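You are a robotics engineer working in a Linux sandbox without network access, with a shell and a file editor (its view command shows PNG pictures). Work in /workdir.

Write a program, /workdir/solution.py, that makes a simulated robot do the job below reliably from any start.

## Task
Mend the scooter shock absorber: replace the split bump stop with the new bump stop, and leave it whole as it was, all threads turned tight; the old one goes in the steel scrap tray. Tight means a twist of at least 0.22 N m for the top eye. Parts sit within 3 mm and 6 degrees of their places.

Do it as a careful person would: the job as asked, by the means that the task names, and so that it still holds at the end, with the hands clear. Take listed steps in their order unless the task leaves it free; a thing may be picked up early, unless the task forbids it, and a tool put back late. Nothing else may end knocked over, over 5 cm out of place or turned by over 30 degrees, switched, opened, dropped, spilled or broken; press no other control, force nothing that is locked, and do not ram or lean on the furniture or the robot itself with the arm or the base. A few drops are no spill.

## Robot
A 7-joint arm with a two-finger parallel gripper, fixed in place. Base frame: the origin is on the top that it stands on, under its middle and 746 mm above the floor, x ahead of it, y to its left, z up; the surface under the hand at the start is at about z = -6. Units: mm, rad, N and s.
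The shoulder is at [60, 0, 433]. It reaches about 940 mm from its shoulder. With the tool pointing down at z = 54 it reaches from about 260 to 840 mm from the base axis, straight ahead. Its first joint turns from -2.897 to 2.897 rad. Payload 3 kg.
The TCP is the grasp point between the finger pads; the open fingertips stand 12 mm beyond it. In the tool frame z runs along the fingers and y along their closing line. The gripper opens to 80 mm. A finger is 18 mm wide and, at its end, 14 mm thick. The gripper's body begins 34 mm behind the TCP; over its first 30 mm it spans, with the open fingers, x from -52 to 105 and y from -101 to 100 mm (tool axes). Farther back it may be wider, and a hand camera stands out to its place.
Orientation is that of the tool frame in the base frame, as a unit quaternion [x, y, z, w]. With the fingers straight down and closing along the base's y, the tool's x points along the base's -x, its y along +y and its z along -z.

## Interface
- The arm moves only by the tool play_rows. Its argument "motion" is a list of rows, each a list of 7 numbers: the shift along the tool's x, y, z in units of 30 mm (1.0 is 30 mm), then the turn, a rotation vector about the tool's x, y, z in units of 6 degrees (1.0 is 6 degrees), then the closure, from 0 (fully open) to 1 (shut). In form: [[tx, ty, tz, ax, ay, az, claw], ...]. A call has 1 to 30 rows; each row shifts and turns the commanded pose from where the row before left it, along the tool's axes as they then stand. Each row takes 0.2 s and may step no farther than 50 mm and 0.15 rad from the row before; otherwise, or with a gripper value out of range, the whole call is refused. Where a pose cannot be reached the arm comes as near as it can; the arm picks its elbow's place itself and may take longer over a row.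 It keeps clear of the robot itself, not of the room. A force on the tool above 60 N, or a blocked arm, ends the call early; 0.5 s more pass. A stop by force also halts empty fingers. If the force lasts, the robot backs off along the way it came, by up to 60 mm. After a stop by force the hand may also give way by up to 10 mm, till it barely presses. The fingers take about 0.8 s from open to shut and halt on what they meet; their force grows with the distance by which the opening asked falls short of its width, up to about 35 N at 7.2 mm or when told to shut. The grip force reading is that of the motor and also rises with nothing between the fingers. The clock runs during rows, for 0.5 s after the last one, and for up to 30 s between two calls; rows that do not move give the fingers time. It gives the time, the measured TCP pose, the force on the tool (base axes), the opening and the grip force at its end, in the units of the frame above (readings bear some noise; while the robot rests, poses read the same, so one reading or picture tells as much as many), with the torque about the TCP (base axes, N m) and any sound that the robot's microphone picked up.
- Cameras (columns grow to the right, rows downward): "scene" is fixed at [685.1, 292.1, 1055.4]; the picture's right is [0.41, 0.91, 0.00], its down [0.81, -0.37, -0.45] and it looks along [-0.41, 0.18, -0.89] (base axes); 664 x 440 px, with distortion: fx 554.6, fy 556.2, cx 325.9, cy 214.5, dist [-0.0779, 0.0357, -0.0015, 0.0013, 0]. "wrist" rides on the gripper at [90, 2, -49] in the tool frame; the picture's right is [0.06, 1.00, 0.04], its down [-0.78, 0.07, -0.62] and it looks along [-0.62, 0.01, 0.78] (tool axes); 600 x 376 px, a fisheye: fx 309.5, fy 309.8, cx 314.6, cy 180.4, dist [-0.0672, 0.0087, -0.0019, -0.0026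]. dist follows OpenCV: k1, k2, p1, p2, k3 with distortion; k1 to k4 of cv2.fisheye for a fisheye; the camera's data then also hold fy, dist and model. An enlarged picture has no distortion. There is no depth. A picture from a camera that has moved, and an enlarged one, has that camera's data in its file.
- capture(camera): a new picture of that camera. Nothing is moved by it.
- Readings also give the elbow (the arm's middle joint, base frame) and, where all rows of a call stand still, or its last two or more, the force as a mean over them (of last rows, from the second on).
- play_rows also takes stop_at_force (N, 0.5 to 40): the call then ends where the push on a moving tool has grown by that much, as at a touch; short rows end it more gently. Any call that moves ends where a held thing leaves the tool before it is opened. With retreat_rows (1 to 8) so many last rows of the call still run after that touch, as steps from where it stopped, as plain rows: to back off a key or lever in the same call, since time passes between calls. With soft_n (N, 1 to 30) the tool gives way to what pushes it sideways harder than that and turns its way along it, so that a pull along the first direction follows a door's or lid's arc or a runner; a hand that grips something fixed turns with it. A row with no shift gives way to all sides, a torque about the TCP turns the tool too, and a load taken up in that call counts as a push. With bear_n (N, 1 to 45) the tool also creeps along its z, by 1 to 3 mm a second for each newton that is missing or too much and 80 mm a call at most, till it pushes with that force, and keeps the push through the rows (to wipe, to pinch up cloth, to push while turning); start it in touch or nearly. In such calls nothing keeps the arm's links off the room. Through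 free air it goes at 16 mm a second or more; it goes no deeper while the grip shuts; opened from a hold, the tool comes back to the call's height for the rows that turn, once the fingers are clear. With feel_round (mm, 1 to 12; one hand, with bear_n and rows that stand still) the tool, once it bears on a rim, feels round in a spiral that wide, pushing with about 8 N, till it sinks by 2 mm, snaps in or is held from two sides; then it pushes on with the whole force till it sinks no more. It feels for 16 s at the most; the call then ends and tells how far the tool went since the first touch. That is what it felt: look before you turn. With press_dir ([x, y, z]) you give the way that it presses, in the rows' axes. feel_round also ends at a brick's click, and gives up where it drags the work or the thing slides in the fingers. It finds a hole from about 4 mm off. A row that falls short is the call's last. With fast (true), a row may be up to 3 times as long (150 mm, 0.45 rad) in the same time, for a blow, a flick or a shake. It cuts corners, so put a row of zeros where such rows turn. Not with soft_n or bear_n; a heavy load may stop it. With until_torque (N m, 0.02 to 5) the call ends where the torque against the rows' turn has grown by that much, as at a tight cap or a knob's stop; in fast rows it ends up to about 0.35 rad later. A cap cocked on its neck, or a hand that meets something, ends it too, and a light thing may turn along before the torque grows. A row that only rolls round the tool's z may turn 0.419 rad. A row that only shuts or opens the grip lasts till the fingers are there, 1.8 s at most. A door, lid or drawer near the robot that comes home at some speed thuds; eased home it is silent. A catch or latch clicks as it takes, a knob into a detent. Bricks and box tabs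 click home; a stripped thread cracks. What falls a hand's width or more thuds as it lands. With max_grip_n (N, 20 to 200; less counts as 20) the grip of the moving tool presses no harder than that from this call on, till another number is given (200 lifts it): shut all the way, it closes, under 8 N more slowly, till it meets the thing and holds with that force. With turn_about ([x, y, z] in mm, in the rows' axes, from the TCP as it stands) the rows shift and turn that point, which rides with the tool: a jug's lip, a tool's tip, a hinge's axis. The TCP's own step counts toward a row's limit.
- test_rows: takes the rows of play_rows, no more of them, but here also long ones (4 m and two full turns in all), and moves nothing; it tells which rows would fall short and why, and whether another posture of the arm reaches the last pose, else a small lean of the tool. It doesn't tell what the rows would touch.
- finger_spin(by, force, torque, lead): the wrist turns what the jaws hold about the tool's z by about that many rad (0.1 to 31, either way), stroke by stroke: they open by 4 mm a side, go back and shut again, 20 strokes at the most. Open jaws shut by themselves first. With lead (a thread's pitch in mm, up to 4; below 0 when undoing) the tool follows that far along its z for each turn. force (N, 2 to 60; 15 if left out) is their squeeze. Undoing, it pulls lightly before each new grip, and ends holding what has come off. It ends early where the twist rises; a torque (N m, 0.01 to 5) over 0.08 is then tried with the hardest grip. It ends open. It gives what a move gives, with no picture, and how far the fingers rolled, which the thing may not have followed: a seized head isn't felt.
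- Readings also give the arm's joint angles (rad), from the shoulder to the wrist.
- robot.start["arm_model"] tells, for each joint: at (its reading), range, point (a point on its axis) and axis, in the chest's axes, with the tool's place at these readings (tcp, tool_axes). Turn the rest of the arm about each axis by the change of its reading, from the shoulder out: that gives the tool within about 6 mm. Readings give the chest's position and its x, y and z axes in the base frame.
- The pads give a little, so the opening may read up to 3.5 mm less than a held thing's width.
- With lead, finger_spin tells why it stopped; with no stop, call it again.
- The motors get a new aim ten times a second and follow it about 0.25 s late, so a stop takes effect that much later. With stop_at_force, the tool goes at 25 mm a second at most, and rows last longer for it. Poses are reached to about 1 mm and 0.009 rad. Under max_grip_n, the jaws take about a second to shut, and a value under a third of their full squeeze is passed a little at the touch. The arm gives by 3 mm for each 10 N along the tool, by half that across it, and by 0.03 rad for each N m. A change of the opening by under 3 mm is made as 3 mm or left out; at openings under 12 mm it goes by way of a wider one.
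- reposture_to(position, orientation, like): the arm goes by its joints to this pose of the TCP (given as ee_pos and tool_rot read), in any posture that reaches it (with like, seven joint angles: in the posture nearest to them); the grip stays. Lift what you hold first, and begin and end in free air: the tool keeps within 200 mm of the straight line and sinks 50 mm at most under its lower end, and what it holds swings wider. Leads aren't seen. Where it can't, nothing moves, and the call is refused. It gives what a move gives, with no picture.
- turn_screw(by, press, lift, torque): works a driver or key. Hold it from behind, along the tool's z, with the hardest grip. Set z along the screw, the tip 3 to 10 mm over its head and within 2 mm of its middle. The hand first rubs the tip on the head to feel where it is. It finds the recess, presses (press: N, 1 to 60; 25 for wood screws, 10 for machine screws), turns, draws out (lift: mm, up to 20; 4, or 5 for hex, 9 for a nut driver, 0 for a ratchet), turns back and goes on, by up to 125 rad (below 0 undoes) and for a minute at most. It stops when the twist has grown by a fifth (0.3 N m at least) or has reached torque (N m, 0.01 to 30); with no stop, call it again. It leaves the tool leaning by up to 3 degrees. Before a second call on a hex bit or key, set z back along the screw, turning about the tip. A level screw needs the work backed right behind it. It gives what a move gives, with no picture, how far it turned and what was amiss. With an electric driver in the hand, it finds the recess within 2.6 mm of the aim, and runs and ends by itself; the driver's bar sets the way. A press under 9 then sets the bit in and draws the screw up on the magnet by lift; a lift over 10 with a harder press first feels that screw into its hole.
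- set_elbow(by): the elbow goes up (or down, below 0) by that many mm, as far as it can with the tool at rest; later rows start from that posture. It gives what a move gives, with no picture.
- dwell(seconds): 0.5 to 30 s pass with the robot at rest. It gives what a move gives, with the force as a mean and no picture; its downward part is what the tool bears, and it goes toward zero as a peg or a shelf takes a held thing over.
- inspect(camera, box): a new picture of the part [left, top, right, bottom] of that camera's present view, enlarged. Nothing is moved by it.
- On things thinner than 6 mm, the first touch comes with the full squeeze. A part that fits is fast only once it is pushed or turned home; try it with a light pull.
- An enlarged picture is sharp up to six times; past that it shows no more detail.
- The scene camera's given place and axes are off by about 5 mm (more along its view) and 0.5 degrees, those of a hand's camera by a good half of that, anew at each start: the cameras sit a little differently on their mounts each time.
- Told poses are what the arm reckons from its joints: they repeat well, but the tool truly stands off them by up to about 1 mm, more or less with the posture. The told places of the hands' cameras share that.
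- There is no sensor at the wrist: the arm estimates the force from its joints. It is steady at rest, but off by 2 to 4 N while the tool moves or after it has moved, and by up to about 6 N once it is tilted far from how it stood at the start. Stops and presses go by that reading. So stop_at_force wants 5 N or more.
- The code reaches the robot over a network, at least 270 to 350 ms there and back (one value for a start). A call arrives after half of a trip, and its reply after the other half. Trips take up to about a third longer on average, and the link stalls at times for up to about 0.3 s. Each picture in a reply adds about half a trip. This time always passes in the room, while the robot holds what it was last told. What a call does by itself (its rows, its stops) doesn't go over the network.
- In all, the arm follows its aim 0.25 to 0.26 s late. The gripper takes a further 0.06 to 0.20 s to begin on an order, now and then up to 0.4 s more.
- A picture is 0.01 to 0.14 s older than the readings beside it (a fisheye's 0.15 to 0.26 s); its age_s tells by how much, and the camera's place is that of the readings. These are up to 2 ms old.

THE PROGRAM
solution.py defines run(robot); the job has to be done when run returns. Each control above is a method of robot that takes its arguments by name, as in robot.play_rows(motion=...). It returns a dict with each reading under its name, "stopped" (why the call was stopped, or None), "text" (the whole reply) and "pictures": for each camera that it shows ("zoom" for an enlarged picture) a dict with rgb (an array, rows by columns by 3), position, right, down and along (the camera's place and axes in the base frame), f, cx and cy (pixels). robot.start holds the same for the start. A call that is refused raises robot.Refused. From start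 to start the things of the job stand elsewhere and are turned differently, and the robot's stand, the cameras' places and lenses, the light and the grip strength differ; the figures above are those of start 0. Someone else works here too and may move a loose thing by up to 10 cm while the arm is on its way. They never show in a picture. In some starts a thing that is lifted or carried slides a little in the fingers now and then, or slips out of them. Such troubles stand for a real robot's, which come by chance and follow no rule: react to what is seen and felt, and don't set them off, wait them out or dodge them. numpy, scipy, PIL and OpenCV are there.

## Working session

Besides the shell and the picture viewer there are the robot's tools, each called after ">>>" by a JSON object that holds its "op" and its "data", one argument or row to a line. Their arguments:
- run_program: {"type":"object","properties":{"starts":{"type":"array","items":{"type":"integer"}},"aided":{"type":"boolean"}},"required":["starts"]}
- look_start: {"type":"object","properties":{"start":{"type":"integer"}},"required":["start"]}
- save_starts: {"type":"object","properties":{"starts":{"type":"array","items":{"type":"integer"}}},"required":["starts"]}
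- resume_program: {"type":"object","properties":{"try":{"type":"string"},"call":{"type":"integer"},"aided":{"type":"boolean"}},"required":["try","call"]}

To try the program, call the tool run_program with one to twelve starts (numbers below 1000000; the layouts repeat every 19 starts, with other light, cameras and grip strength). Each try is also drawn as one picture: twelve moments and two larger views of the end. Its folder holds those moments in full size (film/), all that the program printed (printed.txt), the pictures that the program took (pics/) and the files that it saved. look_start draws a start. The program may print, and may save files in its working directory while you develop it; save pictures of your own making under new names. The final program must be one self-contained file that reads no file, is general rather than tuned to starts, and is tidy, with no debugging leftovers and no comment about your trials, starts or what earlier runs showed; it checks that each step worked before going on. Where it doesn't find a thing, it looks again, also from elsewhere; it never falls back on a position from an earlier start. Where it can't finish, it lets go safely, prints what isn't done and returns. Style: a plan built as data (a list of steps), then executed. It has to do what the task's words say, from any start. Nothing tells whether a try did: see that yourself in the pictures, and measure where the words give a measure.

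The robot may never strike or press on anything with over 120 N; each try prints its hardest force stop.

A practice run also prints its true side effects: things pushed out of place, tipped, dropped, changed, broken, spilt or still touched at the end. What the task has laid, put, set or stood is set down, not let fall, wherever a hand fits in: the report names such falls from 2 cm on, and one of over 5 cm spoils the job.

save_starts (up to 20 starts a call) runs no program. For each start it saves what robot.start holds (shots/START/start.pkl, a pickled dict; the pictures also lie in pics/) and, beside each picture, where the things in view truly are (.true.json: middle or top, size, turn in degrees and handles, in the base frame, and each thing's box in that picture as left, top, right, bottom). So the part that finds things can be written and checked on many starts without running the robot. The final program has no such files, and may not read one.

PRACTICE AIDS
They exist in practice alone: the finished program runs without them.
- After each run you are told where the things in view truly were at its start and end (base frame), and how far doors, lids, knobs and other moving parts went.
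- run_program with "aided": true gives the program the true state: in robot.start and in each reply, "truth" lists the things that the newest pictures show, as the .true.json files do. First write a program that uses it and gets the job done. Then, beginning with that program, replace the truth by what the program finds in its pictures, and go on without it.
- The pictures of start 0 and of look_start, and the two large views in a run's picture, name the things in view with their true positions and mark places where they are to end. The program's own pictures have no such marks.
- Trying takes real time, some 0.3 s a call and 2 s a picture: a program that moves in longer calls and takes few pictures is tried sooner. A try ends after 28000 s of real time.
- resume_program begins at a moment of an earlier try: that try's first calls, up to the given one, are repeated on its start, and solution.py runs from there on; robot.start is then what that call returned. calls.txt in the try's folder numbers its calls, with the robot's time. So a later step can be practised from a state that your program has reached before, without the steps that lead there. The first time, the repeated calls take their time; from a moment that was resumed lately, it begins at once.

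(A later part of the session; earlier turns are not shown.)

```bash
cd /workdir && cat src/vision.py
```

```text
BLUE = ((220, 310), (5, 60))
RED = ((-15, 52), (22, 120))
BROWN = ((15, 85), (6, 45))
YELLOW = ((62, 115), (20, 120))
GREY = ((0, 360), (0, 10))


class View:
    """A picture with its camera; `mount` corrects the camera's place and turn in its own axes."""

    def __init__(self, picture, mount=np.zeros(6)):
        axes = np.column_stack([picture["right"], picture["down"], picture["along"]])
        self.axes = Rotation.from_matrix(axes).as_matrix()
        self.position = picture["position"] + self.axes @ mount[:3]
        self.axes = self.axes @ turn(mount[3:])
        self.focal = np.array([picture["f"], picture.get("fy", picture["f"])])
        self.centre = np.array([picture["cx"], picture["cy"]])
        self.lens, self.dist = picture.get("model"), picture.get("dist")
        self.size = np.array(picture["rgb"].shape[1::-1])
        lab = cv2.cvtColor(np.asarray(picture["rgb"], np.float32) / 255.0, cv2.COLOR_RGB2Lab)
        self.lab = cv2.GaussianBlur(lab, (0, 0), 0.8)
        greys = self.lab[(np.linalg.norm(self.lab[..., 1:], axis=2) < 17) & (self.lab[..., 0] > 30)]
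        if len(greys):
            cast = np.median(greys, axis=0)
            unclipped = np.clip((100.0 - self.lab[..., :1]) / 5.0, 0.0, 1.0)
            self.lab[..., 1:] -= cast[1:] * unclipped * (self.lab[..., :1] + 16) / (cast[0] + 16)

    def coloured(self, colour):
        """The pixels whose hue and chroma lie in a colour's ranges."""
        (first, last), (least, most) = colour
        chroma, hue = cv2.cartToPolar(self.lab[..., 1].copy(), self.lab[..., 2].copy(), angleInDegrees=True)
        return ((hue - first) % 360 <= last - first) & (chroma >= least) & (chroma < most)

    @cached_property
    def bare(self):
        """The pixels of the bare table: the largest smooth grey patch."""
        light = cv2.GaussianBlur(self.lab[..., 0], (0, 0), 0.8)
        smooth = (np.hypot(*np.gradient(light)) < 1.5) & (light > 15) & self.coloured(GREY)
        patches, _ = ndimage.label(ndimage.binary_opening(smooth, iterations=2))
        return patches == np.bincount(patches.ravel(), minlength=2)[1:].argmax() + 1

    def local(self, points):
        return (points - self.position) @ self.axes

    def pixels(self, local):
        """Pixels of points given in the camera's axes."""
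        flat, depth = local[..., :2], local[..., 2:]
        side = np.linalg.norm(flat, axis=-1, keepdims=True) + 1e-9
        if self.lens == "fisheye":
            angle = np.arctan2(side, depth)
            bend = np.polyval([*self.dist[::-1], 1.0], np.minimum(angle, 1.2) ** 2)
            return self.centre + self.focal * flat / side * angle * bend
        flat = flat / np.maximum(depth, 0.2 * side)
        if self.dist is not None:
            k1, k2, p1, p2, k3 = self.dist
            r2 = np.minimum((flat ** 2).sum(axis=-1, keepdims=True), 1.2)
            skew = np.array([p2, p1])
            flat = flat * (np.polyval([k3, k2, k1, 1.0], r2) + 2 * (flat @ skew)[..., None]) + r2 * skew
        return self.centre + self.focal * flat

    def project(self, points):
        return self.pixels(self.local(points))

    def ray(self, pixel):
        """The direction in the room that a pixel shows."""
        slope = (pixel - self.centre) / self.focal
        for _ in range(12):
            angle = np.linalg.norm(slope) + 1e-9
            ray = np.r_[slope, angle / np.tan(angle) if self.lens == "fisheye" else 1.0]
            slope = slope + (pixel - self.pixels(ray)) / self.focal
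        return self.axes @ unit(ray)

    def shows(self, pixels, margin=3.0):
        inside = np.all((pixels > margin) & (pixels < self.size - 1 - margin), axis=-1)
        if self.lens == "fisheye":
            inside &= np.linalg.norm(pixels - self.centre, axis=-1) < 0.97 * self.focal[0] - margin
        return inside

    def density(self, point):
        """Pixels to the millimetre at a point."""
        across = unit(np.cross(point - self.position, self.axes[:, 1]))
        return float(np.linalg.norm(self.project(point + across) - self.project(point)))

    def read(self, image, points):
        """Values of a map of this picture at points in the room; NaN where they are out of view."""
        pixels = self.project(points)
        col, row = np.moveaxis(np.clip(np.rint(pixels), 0, self.size - 1).astype(int), -1, 0)
        values = image[row, col].astype(float)
        values[~self.shows(pixels)] = np.nan
        return values

    def covered(self, bodies):
        """The pixels that bodies take up."""
        mask = np.zeros(self.size[::-1], np.uint8)
        for body in bodies:
            for solid in body.solids:
                local = self.local(body.place(solid.points))
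                local = local[local[:, 2] > 5.0]
                if len(local):
                    cv2.fillConvexPoly(mask, cv2.convexHull(np.rint(self.pixels(local)).astype(np.int32)), 1)
        return mask > 0


class Solid:
    """A convex prism or cone: its faces, and samples of the edges that a picture may show."""

    def __init__(self, radius, bottom, top, sides=48, flare=1.0, stretch=1.0, bore=None, sunk=0.0, flanks=True):
        spokes = heading((np.arange(sides) + 0.5) * 2 * np.pi / sides) * [1.0, stretch, 1.0]
        low = spokes * radius + UP * bottom
        high = spokes * radius * flare + UP * top
        walls = unit(np.cross(np.roll(low, -1, axis=0) - low, high - low))
        rims = [(low, -UP, walls), (high, UP, walls)]
        if bore:
            rims += [(spokes * bore + UP * (bottom + sunk), -UP, -UP), (spokes * bore + UP * (top - sunk), UP, UP)]
        rounded = sides > 8
        lines = [(rim, np.roll(rim, -1, axis=0), one, other, 0.0, 1 if rounded else 40 // sides)
                 for rim, one, other in rims]
        if flanks:
            count = int(np.clip(6 * (top - bottom) / radius, 1, 16))
            lines.append((low, high, walls, np.roll(walls, 1, axis=0), float(rounded), count))
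        edges = np.concatenate([
            np.stack(np.broadcast_arrays(start + (end - start) * (i + 0.5) / count, unit(end - start),
                                         one, other, smooth), axis=1)
            for start, end, one, other, smooth, count in lines for i in range(count)])
        self.points, self.tangents, self.faces = edges[:, 0], edges[:, 1], edges[:, 2:4]
        self.smooth = edges[:, 4, 0] > 0
        self.normals = np.vstack([walls, -UP, UP])
        self.offsets = np.r_[(walls * low).sum(axis=1), -bottom, top]

    def moved(self, shift, rot=np.eye(3)):
        solid = copy(self)
        solid.points, solid.tangents = self.points @ rot.T + shift, self.tangents @ rot.T
        solid.faces, solid.normals = self.faces @ rot.T, self.normals @ rot.T
        solid.offsets = self.offsets + solid.normals @ shift
        return solid

    def facing(self, eye):
        front = np.einsum("nfk,nk->nf", self.faces, eye - self.points) > 0
        return np.where(self.smooth, front[:, 0] != front[:, 1], front.any(axis=1))

    def hides(self, points, eye, margin):
        """Whether the sight lines from the points to the eye pass through this solid."""
        rate = unit(eye - points) @ self.normals.T + 1e-9
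        reach = (self.offsets + margin - points @ self.normals.T) / rate
        enter = np.where(rate < 0, reach, 0.0).max(axis=1)
        return enter + 0.5 < np.where(rate > 0, reach, np.inf).min(axis=1)


def block(length, breadth, bottom, top, at=np.zeros(3), **shape):
    return Solid(length / np.sqrt(2.0), bottom, top, sides=4, stretch=breadth / length, **shape).moved(at)


class Body:
    """Solids at a place, with a turn and a size."""

    def __init__(self, solids, pos, rot=np.eye(3), scale=1.0):
        self.solids, self.pos, self.rot, self.scale = solids, np.array(pos, float), rot, scale

    @property
    def axis(self):
        return self.rot[:, 2]

    @cached_property
    def hull(self):
        return self.place(np.vstack([solid.points for solid in self.solids]))

    @property
    def middle(self):
        return (self.hull.min(axis=0) + self.hull.max(axis=0)) / 2

    @property
    def bottom(self):
        return self.hull[:, 2].min()

    @property
    def top(self):
        return self.hull[:, 2].max()

    def place(self, points):
        return self.pos + self.scale * np.asarray(points) @ self.rot.T

    def own(self, points):
        return (points - self.pos) @ np.linalg.inv(self.rot).T / self.scale

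    def moved(self, shift=np.zeros(3), rot=np.eye(3), about=np.zeros(3)):
        return Body(self.solids, about + rot @ (self.pos - about) + shift, rot @ self.rot, self.scale)

    def depth(self, points):
        """About how deep points lie inside the body; negative outside."""
        own = self.own(points)
        return self.scale * np.max([(s.offsets - own @ s.normals.T).min(axis=-1) for s in self.solids], axis=0)

    def gap(self, other):
        return -max(self.depth(other.hull).max(), other.depth(self.hull).max())

    def hides(self, points, eye, margin=1.0):
        return np.any([solid.hides(self.own(points), self.own(eye), margin) for solid in self.solids], axis=0)

    def outline(self, eye, screens=()):
        """Edge samples and their directions, in the body's own axes, that are seen from `eye`."""
        points, tangents = [], []
        for solid in self.solids:
            seen = np.flatnonzero(solid.facing(self.own(eye)))
            for other in self.solids:
                if other is not solid:
                    seen = seen[~other.hides(solid.points[seen], self.own(eye), -0.05)]
            for screen in screens:
                seen = seen[~screen.hides(self.place(solid.points[seen]), eye)]
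            points.append(solid.points[seen])
            tangents.append(solid.tangents[seen])
        return np.vstack(points), np.vstack(tangents)


def drawn(view, body, screens=()):
    """A body's visible edge samples with their pixels and their normals in the picture."""
    points, tangents = body.outline(view.position, screens)
    pixels = view.project(body.place(points))
    along = unit(view.project(body.place(points + 0.05 * tangents)) - pixels)
    return points, pixels, along[:, ::-1] * [1.0, -1.0]


def nearest_edges(view, pixels, normals, reach):
    """For each pixel, the offset of the likeliest edge along its normal and how distinct that is."""
    offsets = np.arange(-np.ceil(reach) - 2, np.ceil(reach) + 3)
    along = normals[:, ::-1] * [1.0, -1.0]
    profile = 0.0
    for aside in (-3.0, -1.5, 0.0, 1.5, 3.0):
        grid = (pixels + along * aside)[:, None] + normals[:, None] * offsets[:, None]
        profile = profile + cv2.remap(view.lab, grid.astype(np.float32), None, cv2.INTER_LINEAR,
                                      borderMode=cv2.BORDER_REPLICATE) / 5.0
    slope = np.linalg.norm(profile[:, 2:] - profile[:, :-2], axis=2) / 2.0
    before, here, after = slope[:, :-2], slope[:, 1:-1], slope[:, 2:]
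    distinct = np.where((here >= before) & (here > after), here ** 2 / (here ** 2 + 1.0), 0.0)
    best = (np.arange(len(pixels)), (distinct * np.exp(-(offsets[2:-2] / reach) ** 2)).argmax(axis=1))
    fraction = (after - before)[best] / np.maximum(2 * (2 * here - before - after)[best], 1e-6)
    return offsets[2:-2][best[1]] + np.clip(fraction, -0.5, 0.5), distinct[best]


def support(view, body, screens=(), tolerance=0.5):
    """The share of a body's edges that the picture shows where they should be."""
    _, pixels, normals = drawn(view, body, screens)
    shown = view.shows(pixels)
    if shown.sum() < 0.35 * len(body.outline(view.position)[0]):
        return 0.0
    reach = max(1.5, tolerance * view.density(body.middle))
    offset, distinct = nearest_edges(view, pixels[shown], normals[shown], reach)
    return float(np.mean((np.abs(offset) < reach) * np.clip(2 * distinct - 0.4, 0, 1)))


def snap(views, body, spread, slack=1.0, frame=np.eye(3), screens=(), mount=np.zeros(6)):
    """Pulls a body's edges onto those of the pictures.

    `spread` tells how far its shift and turn (in the axes `frame`), its size and the camera's
    mount may be off. Returns the fitted body and mount.
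    """
    spread = np.r_[spread, np.zeros(13 - len(spread))]
    free = np.flatnonzero(spread)
    change = np.r_[np.zeros(7), mount]

    def changed(by):
        return Body(body.solids, body.pos + frame @ by[:3], turn(frame @ by[3:6]) @ body.rot,
                    body.scale * (1 + by[6]))

    def seen(view, points, by):
        return view.pixels((view.local(changed(by).place(points)) - by[7:10]) @ turn(by[10:]))

    for reach in slack * np.array([2.0, 1.5, 1.0, 0.6, 0.4, 0.4]):
        rows, wants = [np.eye(len(free))], [-change[free] / spread[free]]
        for view in views:
            points, pixels, normals = drawn(view, changed(change), screens)
            shown = view.shows(pixels)
            if not shown.any():
                continue
            points, normals = points[shown], normals[shown]
            pixels = seen(view, points, change)
            span = max(2.0, reach * view.density(body.middle))
            offset, distinct = nearest_edges(view, pixels, normals, span)
            weight = np.sqrt(distinct / (1 + (2 * offset / span) ** 2)) / span
            slopes = [((seen(view, points, change + 0.01 * spread * np.eye(13)[i]) - pixels) * normals).sum(axis=1)
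                      for i in free]
            rows.append(100 * np.column_stack(slopes) * weight[:, None])
            wants.append(offset * weight)
        change[free] += spread[free] * np.linalg.lstsq(np.vstack(rows), np.concatenate(wants), rcond=None)[0]
    return changed(change), change[7:]


def slide(view, guesses, radius, cell=0.8, screens=()):
    """Slides each guessed body's outline over the picture; returns the scores and where the middles end."""
    density = view.density(guesses[0].middle)
    zoom = min(1.0, 1.0 / (cell * density))
    lab = cv2.resize(view.lab, None, fx=zoom, fy=zoom, interpolation=cv2.INTER_AREA)
    gx, gy = (cv2.Sobel(lab, cv2.CV_32F, *order, scale=0.125) for order in ((1, 0), (0, 1)))
    slopes = [np.linalg.norm(gx * np.cos(a) + gy * np.sin(a), axis=2) for a in np.arange(12) * np.pi / 12]
    span = int(radius * density * zoom) + 1
    maps = []
    for i, slope in enumerate(slopes):
        edge = np.maximum(slope - 2 * slopes[i - 6] - 0.3, 0.0).astype(np.float32)
        maps.append(np.pad(cv2.GaussianBlur(edge / (edge + 1.5), (0, 0), 0.7), span))
    scores, middles = [], []
    for body in guesses:
        _, pixels, normals = drawn(view, body, screens)
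        shown = view.shows(pixels, 1.0 / zoom)
        bins = np.rint(bearing(normals.T) * 12 / np.pi).astype(int) % 12
        score = np.zeros((2 * span + 1, 2 * span + 1), np.float32)
        for (col, row), i in zip(((pixels[shown] + 0.5) * zoom).astype(int), bins[shown]):
            score += maps[i][row:row + 2 * span + 1, col:col + 2 * span + 1]
        best = np.array(np.unravel_index(score.argmax(), score.shape))[::-1]
        scores.append(score.max() / max(shown.sum(), 0.7 * len(shown), 30))
        middles.append(view.project(body.middle) + (best - span) / zoom)
    return np.array(scores), np.array(middles)


def tint(view, body, colour, screens=()):
    """The share of a body's picture that has this colour."""
    core = body.middle + 0.88 * (body.hull - body.middle)
    for screen in screens:
        core = core[~screen.hides(core, view.position)]
    values = view.read(view.coloured(colour), core)
    return np.sum(values == 1) / max(np.isfinite(values).sum(), 1)


def recognise(view, thing, guesses, radius, spread, screens, frame=np.eye(3), doubts=0.0):
    """The thing's body as the picture shows it within `radius` of one of the guesses, or None."""
    scores, middles = slide(view, guesses, radius, 0.8 * thing.slack, screens)
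    ways, doubts = frame * spread[:3], np.broadcast_to(doubts, len(guesses))
    best, best_score = None, thing.least_support
    for i in np.argsort(scores * (doubts - 1.0))[:7]:
        body = guesses[i]
        for _ in range(3):
            pixel = view.project(body.middle)
            slopes = 100 * (view.project(body.middle + 0.01 * ways.T) - pixel).T
            body = body.moved(ways @ np.linalg.lstsq(slopes, middles[i] - pixel, rcond=None)[0])
        body, _ = snap([view], body, spread, thing.slack, frame, screens)
        score = support(view, body, screens, 0.5 * thing.slack) * (1.0 - doubts[i])
        if score > best_score and tint(view, body, thing.colour, screens) > 0.5:
            best, best_score = body, score
    return best


def triangulate(views, guesses, radius, screens=()):
    """The guess that fits all the views best, moved to where their sight lines meet."""
    slides = [slide(view, guesses, radius, 1.2, screens) for view in views]
    best = np.sum([scores for scores, _ in slides], axis=0).argmax()
    rays = [view.ray(middles[best]) for view, (_, middles) in zip(views, slides)]
    across = [np.eye(3) - np.outer(ray, ray) for ray in rays]
    middle = np.linalg.solve(sum(across), sum(a @ view.position for a, view in zip(across, views)))
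    return guesses[best].moved(middle - guesses[best].middle)
```

```bash
cd /workdir && cat src/things.py src/bench.py
```

```text
@dataclass(frozen=True, eq=False)
class Thing:
    """A loose thing at its nominal size, with its foot at the origin."""

    name: str
    colour: tuple
    solids: list
    height: float
    width: float = 0.0
    waist: float = 0.0          # the height at which it is gripped
    seat: float = 0.0           # the height of its foot in the absorber
    squeeze: float = 30.0
    reversible: bool = True     # alike at both ends
    other_rests: tuple = ()     # turns that lay it on its other faces
    soft: bool = False          # squashed by the grip
    slack: float = 1.0          # how roughly its shape is known
    least_support: float = 0.55     # the share of its edges that a picture must show


ON_SIDE = turn(LEFT * np.pi / 2)
ON_FACE = turn(AHEAD * np.pi / 2)
STOP_CORE = Solid(11.2, 0.0, 18.0, bore=5.45, sunk=1.1, flanks=False)

EYE = Thing("top eye", YELLOW,
            [Solid(12.4, 0.0, 14.7, sides=6), Solid(14.95, -9.1, 9.1).moved(UP * 31.7, ON_FACE),
             Solid(8.3, -10.0, 10.0, flanks=False).moved(UP * 31.7, ON_FACE)],
            47.0, width=20.0, waist=31.7, seat=157.0, squeeze=200.0, reversible=False,
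            other_rests=(turn(AHEAD * 1.62), turn(LEFT * 1.5)))
PLATE = Thing("top plate", GREY, [Solid(24.0, 0.1, 8.6), Solid(5.5, 0.0, 11.2, flanks=False)],
              11.5, width=48.0, waist=4.5, seat=145.5, reversible=False,
              other_rests=(ON_SIDE, turn(LEFT * np.pi)), least_support=0.72)
SPRING = Thing("coil spring", RED, [Solid(21.9, 0.1, 76.0, bore=16.85)],
               76.0, width=44.0, waist=62.0, seat=69.5, other_rests=(ON_SIDE,))
SLEEVE = Thing("dust sleeve", GREY, [Solid(16.0, 0.6, 67.4), Solid(13.9, 0.1, 67.9, flanks=False)],
               68.0, width=32.0, waist=56.0, seat=69.5, squeeze=20.0, other_rests=(ON_SIDE,), least_support=0.65)
RING = Thing("steel stop ring", GREY, [Solid(12.2, 0.5, 9.5), Solid(6.7, 0.0, 10.0, flanks=False)],
             10.0, width=24.0, waist=5.0, seat=123.0, other_rests=(ON_SIDE,), least_support=0.72)
OLD_STOP = Thing("split bump stop", BROWN, [STOP_CORE, Solid(12.2, 1.4, 16.6)],
                 18.0, width=24.0, waist=13.0, seat=105.0, squeeze=20.0, other_rests=(ON_SIDE,), soft=True)
NEW_STOP = Thing("new bump stop", YELLOW,
                 [STOP_CORE, Solid(12.2, 1.4, 5.0), Solid(12.2, 7.6, 10.4), Solid(12.2, 13.0, 16.6)],
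                 18.0, width=24.0, waist=13.0, seat=105.0, squeeze=20.0, other_rests=(ON_SIDE,), soft=True)
TRAY = Thing("scrap tray", GREY, [block(112.0, 86.0, 0.0, 23.0, flare=1.1, flanks=False)], 23.0,
             slack=2.5, least_support=0.62)
STACK = (OLD_STOP, RING, SLEEVE, SPRING, PLATE, EYE)

ROD_TIP = 172.8
PITCH = 1.3
TIGHTENING_TORQUE = 0.5     # N m: the 0.22 asked for, plus what the arm's own friction may add to the reading
BASE_SOLIDS = [block(79.9, 70.1, 1.9, 4.5, flanks=False), block(124.1, 23.9, 1.6, 1.9, flanks=False)]
STRUT_SOLIDS = [block(125.0, 24.0, -9.0, 5.5), block(80.0, 70.0, -9.0, 6.0), block(36.0, 44.0, 0.0, 45.0),
                Solid(26.0, 45.0, 60.0), Solid(22.5, 60.0, 69.5), Solid(11.8, 69.5, 105.0)]
ROD_SOLIDS = [Solid(5.2, 105.0, ROD_TIP, sides=12)]
TRAY_WALLS = [wall for side in (-1, 1) for wall in (block(128.0, 10.0, 0.0, 24.0, at=LEFT * 45.0 * side),
                                                    block(10.0, 100.0, 0.0, 24.0, at=AHEAD * 59.0 * side))]
LEAFLET_SLOPE = 0.95
LEAFLET_SOLIDS = [block(480.0, 360.0, -120.0, 0.0, at=LEFT * 180.0)]
STAND = Body([block(420.0, 400.0, -20.0, 105.0)], [-50.0, 0.0, 0.0])


@cache
def finger_solids(opening):
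    return [solid for side in (-LEFT, LEFT) for solid in (
        block(18.0, 14.0, -8.0, FINGERTIP, at=side * (opening / 2 + 7.0)),
        block(22.0, 26.0, -PALM, -8.0, at=side * (opening / 2 + 15.0)))]


def hand_solids(lens):
    """The gripper's body, its camera and the wrist, in the tool's axes."""
    return [block(34.0, 202.0, -70.0, -PALM), block(52.0, 202.0, -105.0, -70.0),
            block(28.0, 34.0, -82.0, -44.0, at=-AHEAD * 38.0),
            block(40.0, 32.0, -20.0, 20.0, at=lens + [7.0, 0.0, -10.0]),
            block(80.0, 24.0, -88.0, -68.0, at=AHEAD * 55.0),
            Solid(52.0, -170.0, -105.0, sides=8), Solid(125.0, -290.0, -170.0, sides=8)]


CELL = 4.0
YAWS = np.arange(24) * np.pi / 12


def level_grid(middle, reach):
    steps = np.arange(-reach, reach + 1.0, CELL)
    return middle + steps[:, None, None] * AHEAD + steps[:, None] * LEFT


def spot_absorber(views):
    """Where the views show a blue base under a red spring under a golden eye, or None."""
    cells = level_grid(np.zeros(3), 900.0).reshape(-1, 3)
    ring = heading(YAWS[::2])
    marks = ((BLUE, ring * 30.0), (RED, np.vstack([ring * 17.0 + UP * z for z in (60.0, 85.0, 110.0)])),
             (YELLOW, np.vstack([ring * 7.0 + UP * z for z in (170.0, 185.0)])))
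    cells = cells[np.any([view.read(view.coloured(YELLOW), cells + UP * 180.0) == 1 for view in views], axis=0)]
    score = np.zeros(len(cells))
    for view in views:
        shares = [np.mean(view.read(view.coloured(colour), cells[:, None] + points) == 1, axis=1)
                  for colour, points in marks]
        score += np.cbrt(np.prod(shares, axis=0))
    return cells[score > 0.9 * score.max()].mean(axis=0) if np.any(score > 0.35) else None


def measure_absorber(pictures, base):
    """Fits the whole absorber to pictures from all round it; returns its base, its eye and the camera's mount."""
    views = as_given = [View(picture) for picture in pictures]
    eye = triangulate(views, [Body(EYE.solids, base.place(UP * EYE.seat * size), turn(UP * yaw), base.scale * size)
                              for yaw in YAWS / 2 for size in (0.92, 0.96, 1.0, 1.04, 1.08)], 16.0)
    whole = Body(BASE_SOLIDS, at_height(eye.pos, base.pos[2]), base.rot, (eye.pos[2] - base.pos[2]) / EYE.seat)
    eye, mount = Body(EYE.solids, eye.pos, eye.rot, whole.scale), np.zeros(6)
    spread = [5.0, 5.0, 15.0, 0.001, 0.001, 0.05, 0.06, 2.0, 2.0, 3.0, 0.004, 0.004, 0.004]
    for slack in (4.0, 3.0, 2.0, 1.5, 1.0, 1.0):
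        on_top = eye.moved(-whole.pos).moved(rot=whole.rot.T)
        solids = (BASE_SOLIDS + [PLATE.solids[0].moved(UP * PLATE.seat)]
                  + [solid.moved(UP * on_top.pos[2] / whole.scale, on_top.rot) for solid in EYE.solids])
        column = [Body([Solid(25.0, 45.0, 60.0), Solid(22.0, 60.0, PLATE.seat)], whole.pos, whole.rot, whole.scale)]
        whole, mount = snap(as_given, Body(solids, whole.pos, whole.rot, whole.scale), spread, slack,
                            screens=column, mount=mount)
        views = [View(picture, mount) for picture in pictures]
        eye, _ = snap(views, Body(EYE.solids, whole.place(UP * EYE.seat), eye.rot, whole.scale),
                      [0.0, 0.0, 1.0, 0.0, 0.0, 0.1], slack)
    if np.mean([support(view, whole, column) for view in views]) < 0.65:
        raise Failed("the absorber could not be measured")
    return Body(BASE_SOLIDS, whole.pos, whole.rot, whole.scale), eye, mount


class Bench:
    """What is known of the table and of the things on it."""

    def __init__(self, base, eye, views):
        self.base, self.level, self.scale = base, base.pos[2], base.scale
        self.tip = base.place(UP * ROD_TIP)
        self.strut = Body(STRUT_SOLIDS, base.pos, base.rot, base.scale)
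        self.rod = Body(ROD_SOLIDS, base.pos, base.rot, base.scale)
        self.things = {part: self.seated(part) for part in STACK} | {EYE: eye}
        self.cells = level_grid(base.pos, 560.0)
        self.free = np.any([view.read(view.bare, self.cells) == 1 for view in views], axis=0)
        self.table = ndimage.binary_fill_holes(ndimage.binary_closing(self.free, iterations=15))
        self.leaflet = self.find_leaflet(views)

    def find_leaflet(self, views):
        """The sloping board that faces the absorber: paper with bare table before it and at its ends."""
        paper = np.any([view.read(view.coloured(GREY) & (view.lab[..., 0] > np.median(view.lab[view.bare, 0])),
                                  self.cells) == 1 for view in views], axis=0) & ~self.free
        found = []
        for yaw in np.radians(np.arange(0.0, 360.0, 2.0)):
            along, back, _ = np.moveaxis(level_grid(np.zeros(3), 300.0) @ turn(UP * yaw), -1, 0)
            along, behind = np.abs(along), (back > 0) & (back < 60)
            zones = ((paper, behind & (along < 205)), (self.free, behind & (along > 225) & (along < 270)),
                     (self.free, (back <= 0) & (back > -30) & (along < 205)))
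            face, ends, front = (cv2.filter2D(np.float32(mask), -1, zone / zone.sum(), borderType=cv2.BORDER_CONSTANT)
                                 for mask, zone in zones)
            absorber = (self.base.pos - self.cells) @ turn(UP * yaw)
            faces_it = (np.abs(absorber[..., 0]) < 180.0) & (np.abs(absorber[..., 1] + 170.0) < 110.0)
            score = face * front * np.abs(ends) ** 0.08 * faces_it
            found.append((score.max(), yaw, score.argmax()))
        score, yaw, cell = max(found)
        if score < 0.4:
            raise Failed("the leaflet was not seen")
        return Body(LEAFLET_SOLIDS, self.cells.reshape(-1, 3)[cell], turn(UP * yaw) @ turn(AHEAD * LEAFLET_SLOPE))

    def seated(self, part):
        return Body(part.solids, self.base.place(UP * part.seat), self.base.rot, self.scale)

    def on_rod(self, body):
        return apart(body.middle, self.tip) < 15.0 and body.bottom > self.level + 50.0

    def is_seated(self, part):
        body = self.things[part]
        return self.on_rod(body) and body.axis[2] > 0.996 and body.pos[2] < self.seated(part).pos[2] + 3.0

    def in_tray(self, part):
        return TRAY in self.things and self.things[TRAY].depth(at_height(self.things[part].middle, self.level + 10.0)) > 0.0

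    def summit(self):
        return max([self.tip[2]] + [body.top for body in self.things.values()])

    def obstacles(self, but=None, absorber=True):
        bodies = [Body(TRAY_WALLS, body.pos, body.rot, body.scale) if thing is TRAY else body
                  for thing, body in self.things.items() if thing is not but and (absorber or not self.on_rod(body))]
        return bodies + [self.leaflet, STAND] + [self.strut, self.rod] * absorber

    def rests(self, thing, point):
        """The ways in which a thing can lie at a point of the table, or on something flat there."""
        flats = [self.base] + [body for other, body in self.things.items() if other is PLATE and 0 < thing.width < 30]
        ground = max([self.level] + [body.top for body in flats if body.depth(at_height(point, self.level + 3.0)) > 0])
        bodies = []
        for rest in (np.eye(3), *thing.other_rests):
            standing = abs(rest[2, 2]) > 0.9
            count = 1 if standing and thing not in (EYE, TRAY) else 24 if standing or thing.reversible else 48
            for yaw in np.arange(count) * np.pi / 24:
                body = Body(thing.solids, point, turn(UP * yaw) @ rest, 1.0 if thing is TRAY else self.scale)
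                sunk = body.pos[2] if rest[2, 2] > 0.9 else body.bottom
                bodies.append(body.moved(at_height(point - body.middle, ground - sunk)))
        return bodies

    def strangers(self, view, thing, hand):
        """Where a wide view shows something unknown that could be the thing, the likeliest first."""
        known = view.covered(self.obstacles(but=thing) + [hand])
        shown = view.coloured(thing.colour) & ~view.bare & ~ndimage.binary_dilation(known, iterations=2)
        size = 110.0 if thing is TRAY else np.sqrt(thing.width * max(thing.width, thing.height))
        patches = view.read(shown, self.cells + UP * min(size, thing.height) / 2) == 1
        patches = ndimage.binary_fill_holes(patches & self.table)
        share = ndimage.gaussian_filter(np.float32(patches), 0.4 * size / CELL)
        peaks = (share == ndimage.maximum_filter(share, 9)) & (share > 0.25)
        return self.cells[peaks][np.argsort(-share[peaks])]

    def parking_spots(self, shoulder, spare):
        """Free spots with room for the hand and some to spare, those near the absorber and in the open first."""
        good = ndimage.distance_transform_edt(self.free) * CELL > 55.0
        good &= ndimage.distance_transform_edt(self.table) * CELL > 75.0
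        good &= (apart(self.cells, self.tip) > 145.0 + spare) & (np.abs(apart(self.cells, shoulder) - 530.0) < 190.0)
        spots = self.cells[good]
        for thing, body in self.things.items():
            spots = spots[apart(spots, body.middle) > {TRAY: 125.0, NEW_STOP: 125.0}.get(thing, 92.0) + spare]
        costs = apart(spots, self.tip) + sum(3.0 * np.maximum(wall.depth(spots) + 140.0, 0.0)
                                             for wall in (self.leaflet, STAND))
        spots = spots[np.argsort(costs)]
        while len(spots):
            yield spots[0]
            spots = spots[apart(spots, spots[0]) > 40.0]
```

```bash
cd /workdir && cat dev/build.sh dev/logger.py dev/hooks.py dev/drops.py dev/ed.py dev/show.sh dev/t14.py dev/t21.py dev/t25.py
```

```text
#!/bin/bash
# build.sh [dev files...]: solution.py = src + extras
cd /workdir; cat src/arm.py src/vision.py src/things.py src/bench.py src/mechanic.py > solution.py
for f in "$@"; do cat dev/$f.py >> solution.py; done
python3 -c "import solution" ; rm -rf __pycache__; wc -l solution.py


import pickle as _pickle


class Logged:
    """dev only: wraps the robot, logs calls and keeps pictures with the poses."""
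    SKIP = ('time', 'ee_pos', 'tool_rot', 'contact_force', 'ft_torque', 'width', 'grip_force', 'joint angles',
            'elbow', 'chest', 'joints allow', 'taken', 'mean force', 'stops so far')

    def __init__(self, robot):
        self._r = robot; self.start = robot.start; self.Refused = robot.Refused
        self.n = 0; self.last = robot.start; self.log = open('log.txt', 'w')
        self.truth = {t['name']: t for t in robot.start.get('truth', [])}

    def note(self, *a):
        print('   #', *a, file=self.log, flush=True)

    def __getattr__(self, name):
        def call(**kw):
            r = getattr(self._r, name)(**kw)
            self.n += 1
            extra = ' | '.join(l for l in r['text'].split('\n') if not l.startswith(self.SKIP))
            extra = extra.replace("the force on the tool changed by as much as was asked; the commanded pose now lies on the row's line, as far along as the tool got", 'touch')
            ks = ' '.join(f'{k}={v}' if k != 'motion' else f'[{len(v)}]' for k, v in kw.items())
            if 'ee_pos' in r:
                self.last = r
                R = Rotation.from_quat(r['tool_rot']).as_matrix()
                print(f"{self.n} {'' if name == 'play_rows' else name}{ks} t={r['time']:.0f} p={r['ee_pos']} y={np.degrees(hand_yaw(R)):.1f} tl={np.degrees(np.arccos(min(1,-R[2,2]))):.1f} F={r['contact_force']} Tz={r['ft_torque'][2]} w={r['width']} g={r['grip_force']:.0f} {extra}".replace(', ', ','), file=self.log, flush=True)
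            elif name not in ('capture', 'inspect'):
                print(self.n, name, ks, extra, file=self.log, flush=True)
            if r.get('pictures'):
                self.fresh = {t['name']: t for t in r.get('truth', [])}; self.truth.update(self.fresh)
                for cam, pic in r['pictures'].items():
                    pic = dict(pic, rgb=cv2.imencode('.png', pic['rgb'])[1])
                    print(self.n, 'pic', kw.get('camera'), cam, file=self.log, flush=True)
                    _pickle.dump(dict(pic=pic, camera=kw.get('camera'), kind=cam, truth=r.get('truth'), pos=self.last['ee_pos'], quat=self.last['tool_rot'], width=self.last['width'], q=self.last['joint angles']), open(f'c{self.n:03d}.pkl', 'wb'))
            return r
        return call


# ---- dev hooks
import traceback as _tb
_TN = {'scrap tray': 'steel scrap tray'}
_L = [None]; _stat = {}
def _f(a, n=1): return str(np.round(np.asarray(a, float), n).tolist()).replace(', ', ',')
_recognise = recognise
def recognise(view, thing, guesses, radius, spread, screens, *a):
    b = _recognise(view, thing, guesses, radius, spread, screens, *a); slack = thing.slack; colour = thing.colour
    _stat['sup'] = None if b is None else (round(support(view, b, screens, 0.5 * slack), 2), round(float(tint(view, b, colour, screens)), 2))
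    return b
def _tell(tag, thing, b):
    t = _L[0].fresh.get(_TN.get(thing.name, thing.name))
    ts = 'unseen' if t is None else f"true {_f(t['centre'],0)} yaw {t['yaw']:.0f} tilt {t['tilt']}".replace('.0', '')
    if b is None: _L[0].note(tag, thing.name, 'NONE', ts); return
    c = b.place(UP * thing.height / 2)
    _L[0].note(tag, thing.name, 'err', _f(c - t['centre']) if t else _f(c), f"yaw {np.degrees(bearing(b.rot[:, 0])):.1f} tilt {np.degrees(np.arccos(np.clip(b.axis[2], -1, 1))):.1f}", _stat.get('sup'), ts)
    _pickle.dump(dict(n=_L[0].n, tag=tag, thing=thing.name, pos=b.pos, rot=b.rot, scale=b.scale), open('fits.pk', 'ab'))
def _wrap(name, after=None, before=None):
    fn = getattr(Mechanic, name)
    def call(self, *a, **k):
        if before: before(self, *a, **k)
        try: r = fn(self, *a, **k)
        except Failed as e:
            if not getattr(e, 'told', 0): _L[0].note('FAILED in', name, e); e.told = 1
            raise
        if after: after(self, r, *a, **k)
        return r
    setattr(Mechanic, name, call)
def _asked(m, tag, thing, extra):
    _pickle.dump(dict(n=_L[0].n + 1, tag=tag, thing=thing.name, extra=extra), open('asks.pk', 'ab'))
_wrap('find_on_table', lambda m, r, th, p: _tell('TABLE', th, r), lambda m, th, p: _asked(m, 'TABLE', th, p))
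_wrap('find_on_rod', lambda m, r, th, u: _tell('ROD' + ('' if r is None else _f(r.pos - m.bench.seated(th).pos)), th, r), lambda m, th, u: _asked(m, 'ROD', th, u))
def _h0(m): _stat['held'] = m.held; _asked(m, 'HAND', m.part, (m.held.pos, m.held.rot))
_wrap('find_in_hand', lambda m, r: _tell('HAND' + _f(m.held.pos - _stat['held'].pos) + _f(np.degrees(lean_for(m.held.axis) - lean_for(_stat['held'].axis))), m.part, m.held.moved(m.arm.pos, m.arm.rot)), _h0)
_wrap('choose', lambda m, r, o, ob: _L[0].note('CHOSE', _f(r.pos), 'twist', _f(m.arm.twist(r.pos, hand_yaw(r.rot)), 2), 'lean', _f(lean_for(r.rot[2]), 2), 'open', round(r.opening), 'room', round(min(m.hand(*r[1:4]).gap(b) for b in ob)), '' if r.square else 'ASKEW'))
for _n in ('take', 'lift', 'park', 'put_on_rod', 'unscrew', 'screw_home', 'take_stock', 'recover', 'let_go'):
    _wrap(_n, None, lambda m, *a, _n=_n, **k: _L[0].note('>', _n, *[getattr(x, 'name', x) for x in a]))
_wrap('screw_home', lambda m, r: _L[0].note('BORNE', m.arm.torque, 'yaw', round(np.degrees(hand_yaw(m.arm.rot)), 1)))
def _plain(b): return (b.pos, b.rot, b.scale)
def _step(title, fn):
    def call(m, *a):
        _L[0].note('STEP', title, 'call', _L[0].n, 'free_run', m.free_run)
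        if m.bench:
            B = m.bench
            _pickle.dump(dict(title=title, mount=m.mount, base=_plain(B.base), leaflet=_plain(B.leaflet), free=np.packbits(B.free), table=np.packbits(B.table), things={t.name: _plain(b) for t, b in B.things.items()}, free_run=m.free_run, aim=(m.arm.aim_pos, m.arm.aim_rot, m.arm.opening)), open(f'state{_L[0].n:03d}.pk', 'wb'))
        try: fn(m, *a)
        except Failed as e:
            _L[0].note('STEPFAIL', title, e); raise
        if fn.__name__ == 'survey':
            T = _L[0].truth; B = m.bench
            _L[0].note('SURVEY tip', _f(B.tip), 'level', _f(B.level), 'scale', _f(B.scale, 4), 'yaw', _f(np.degrees(bearing(B.base.rot[:, 0]))), 'tilt', _f(B.base.axis[:2], 4), 'mount', _f(m.mount, 3))
            if 'top plate' in T:
                tb = T['new bump stop']['foot_top_z'][0]; p = T['top plate']
                _L[0].note('SURVEY err xy', _f((B.tip - p['centre'])[:2]), 'level', _f(B.level - tb), 'plate', _f(B.seated(PLATE).place(UP * 5.75)[2] - np.mean(p['foot_top_z'])), 'yaw', p['yaw'], 'leaflet', _f(B.leaflet.own(np.array(T['leaflet']['centre'])), 0), round(np.degrees(bearing(B.leaflet.rot[:, 0]))) - T['leaflet']['yaw'])
    return call
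PLAN = [(t, _step(t, f), *p) for t, f, *p in PLAN]
_run = run
def run(robot):
    _L[0] = Logged(robot)
    _pickle.dump({k: v for k, v in robot.start.items()}, open('start.pk', 'wb'))
    try: _run(_L[0])
    except Exception:
        _L[0].note('CRASH', _tb.format_exc()); print(_tb.format_exc()[-700:])


# ---- dev: let go of parts in mid-carry
_D = dict(rng=None, left=2, p=0.17, only=None)
_play = Arm.play
def _drop_play(self, steps, **options):
    if _D['rng'] is None:
        _D['rng'] = np.random.default_rng(int(abs(sum(self.robot.start['ee_pos'])) * 10))
    rg = _D['rng']
    level = sum(np.linalg.norm((self.aim_rot @ s)[:2]) for s, _ in steps)
    if self.holding and not options and len(steps) > 12 and level > 100 and _D['left'] and rg.random() < _D['p']:
        _D['left'] -= 1
        k = int(rg.integers(2, len(steps) - 3))
        if k > 25:
            _play(self, steps[:k - 10]); steps = steps[k - 10:]; k = 10
        rows = self.rows(steps[:k + 2])
        for r in rows[k:]: r[6] = 1 - min(self.width + 14, 80) / 80
        _L[0].note('DROP at row', k, 'of', len(steps))
        self.reading = self.robot.play_rows(motion=rows)
        self.aim_pos, self.aim_rot, self.holding = self.pos, self.rot, False
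        raise Slipped('(dev drop)')
    return _play(self, steps, **options)
Arm.play = _drop_play

_park = Mechanic.park
def _scen_park(m, *a):
    arm, B, rg = m.arm, m.bench, _D['rng']
    sc = _D.setdefault('sc', int(abs(sum(m.robot.start['ee_pos'])) * 10) % 3)
    if not _D.get('used'):
        if sc == 0 and m.part is EYE:
            _D['used'] = 1; _L[0].note('DROP eye back'); arm.jaws(40.0); raise Slipped('(dev back)')
        if sc == 1 and m.part is PLATE:
            _D['used'] = 1; _L[0].note('DROP flip')
            o = m.choose([Option(0, s + UP * 60, hand_rot(y, 1.9), 60) for s in islice(B.parking_spots(arm.shoulder, 45.), 8) for y in YAWS] + [Option(50, s + UP * 190, hand_rot(y, 1.9), 60) for s in islice(B.parking_spots(arm.shoulder, 45.), 8) for y in YAWS], B.obstacles())
            m.go(o.pos, o.rot); arm.jaws(70.0); raise Slipped('(dev flip)')
        if sc == 2 and m.part in (SPRING, SLEEVE, EYE) and rg.random() < .5:
            _D['used'] = 1; _L[0].note('DROP near strut')
            o = m.choose([Option(rg.random() * 100, *m.pose_over(B.base.pos + heading(a) * 85 + UP * 15, y, 0.9), arm.width + 20) for a in YAWS[::2] for y in YAWS[::2]], B.obstacles())
            m.go(o.pos, o.rot); arm.jaws(arm.width + 20); raise Slipped('(dev near)')
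    return _park(m, *a)
Mechanic.park = _scen_park
def sub(f,a,b):
    f=f'/workdir/src/{f}.py' if '/' not in f else f; s=open(f).read(); assert s.count(a)==1,(f,s.count(a),a); open(f,'w').write(s.replace(a,b))
def meth(f,name,new):
    """replace a method or function (from its def to the next thing at the same or lower indent)"""
    import re
    f=f'/workdir/src/{f}.py'; s=open(f).read(); ms=list(re.finditer(rf'^( *)def {name}\(.*\n(?:(?:\1 +.*)?\n)*',s,re.M)); assert len(ms)==1,(name,len(ms))
    m=ms[0]; old=m[0]; tail=old[len(old.rstrip('\n')):]; open(f,'w').write(s[:m.start()]+new.strip('\n')+tail+s[m.end():] if new else s[:m.start()]+s[m.end():])
#!/bin/bash
# show.sh RUN PATTERN LINES [nth]: log from nth match on, compact
f=/workdir/runs/$1/log.txt; n=$(grep -n -- "$2" $f | sed -n "${4:-1}p" | cut -d: -f1)
tail -n +$n $f | grep -v " pic \|every row" | sed 's/; the commanded.*//; s/ t=[0-9]*//; s/ g=[0-9]* */ /; s/stop_at_force/saf/; s/stopped in row/@/; s/^   //; s/ Tz=/ T/' | cut -c1-${W:-150} | head -$3
"""t14.py RUN n n ... : refit and draw these asks"""
from replay import *
ims=[]
for a in sys.argv[1:]:
    if '_' in a: run=a; asks={x['n']:x for x in stream(run,'asks')}; continue
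    o=ask(run,asks[int(a)]); ims.append(draw(o)); b=o['b']
    print(run,a,o['tag'],o['thing'],o['err'],o['dt'],None if b is None else round(support(View(o['r']['pic'],o['m'].mount),b,[o['m'].fingers()]),2), o['t'] and (o['t']['tilt'],o['t']['size']))
os.remove('a.png'); sheet(ims,'a.png',int(os.environ.get('C',3)),float(os.environ.get('S',.85)))
from replay import *
ims=[]
def rec2(view, thing, guesses, radius, spread, screens, frame=np.eye(3), doubts=0.0):
    scores, middles = slide(view, guesses, radius, 0.8 * thing.slack, screens)
    ways = frame * spread[:3]; seen={}; best=None
    for rank,i in enumerate(np.argsort(-scores)):
        body = guesses[i]; k=tuple(np.round(body.rot[2],1)); seen[k]=seen.get(k,0)+1
        if seen[k]>int(os.environ.get("K",2)): continue
        for _ in range(3):
            pixel = view.project(body.middle)
            slopes = 100 * (view.project(body.middle + 0.01 * ways.T) - pixel).T
            body = body.moved(ways @ np.linalg.lstsq(slopes, middles[i] - pixel, rcond=None)[0])
        body, _ = snap([view], body, spread, thing.slack, frame, screens)
        s=support(view, body, screens, 0.5 * thing.slack)
        print('   ',rank,np.array(k),round(float(scores[i]),2),round(s,2),len(body.outline(view.position,screens)[0]),round(tint(view,body,thing.colour,screens),2),view.covered([body]).sum())
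        if best is None or s>best[0]: best=(s,body)
    return best[1]
g['recognise']=rec2
for a in sys.argv[1:]:
    if '_' in a: run=a; asks={x['n']:x for x in stream(run,'asks')}; continue
    print(run,a); o=ask(run,asks[int(a)]); ims.append(draw(o))
sheet(ims,'a.png',3,.8)
import re,sys,glob
for f in sorted(sum([glob.glob(f'/workdir/runs/{p}_*/log.txt') for p in sys.argv[1:]],[])):
    out=[];last=None;b=None;tag=''
    for l in open(f):
        if 'VARIANT' in l: tag=l.strip()
        m=re.search(r'# ROD\[.*?\] top eye .*? yaw (\S+)',l)
        if m:
            y=float(m[1])
            if b: out.append(f'{(y-last+90)%180-90:.0f}({b})'); b=None
            last=y
        m=re.search(r'BORNE (\S+)',l)
        if m: b=m[1][1:]
    if len(out)>1: print(f.split('/')[3],tag,*out)
```

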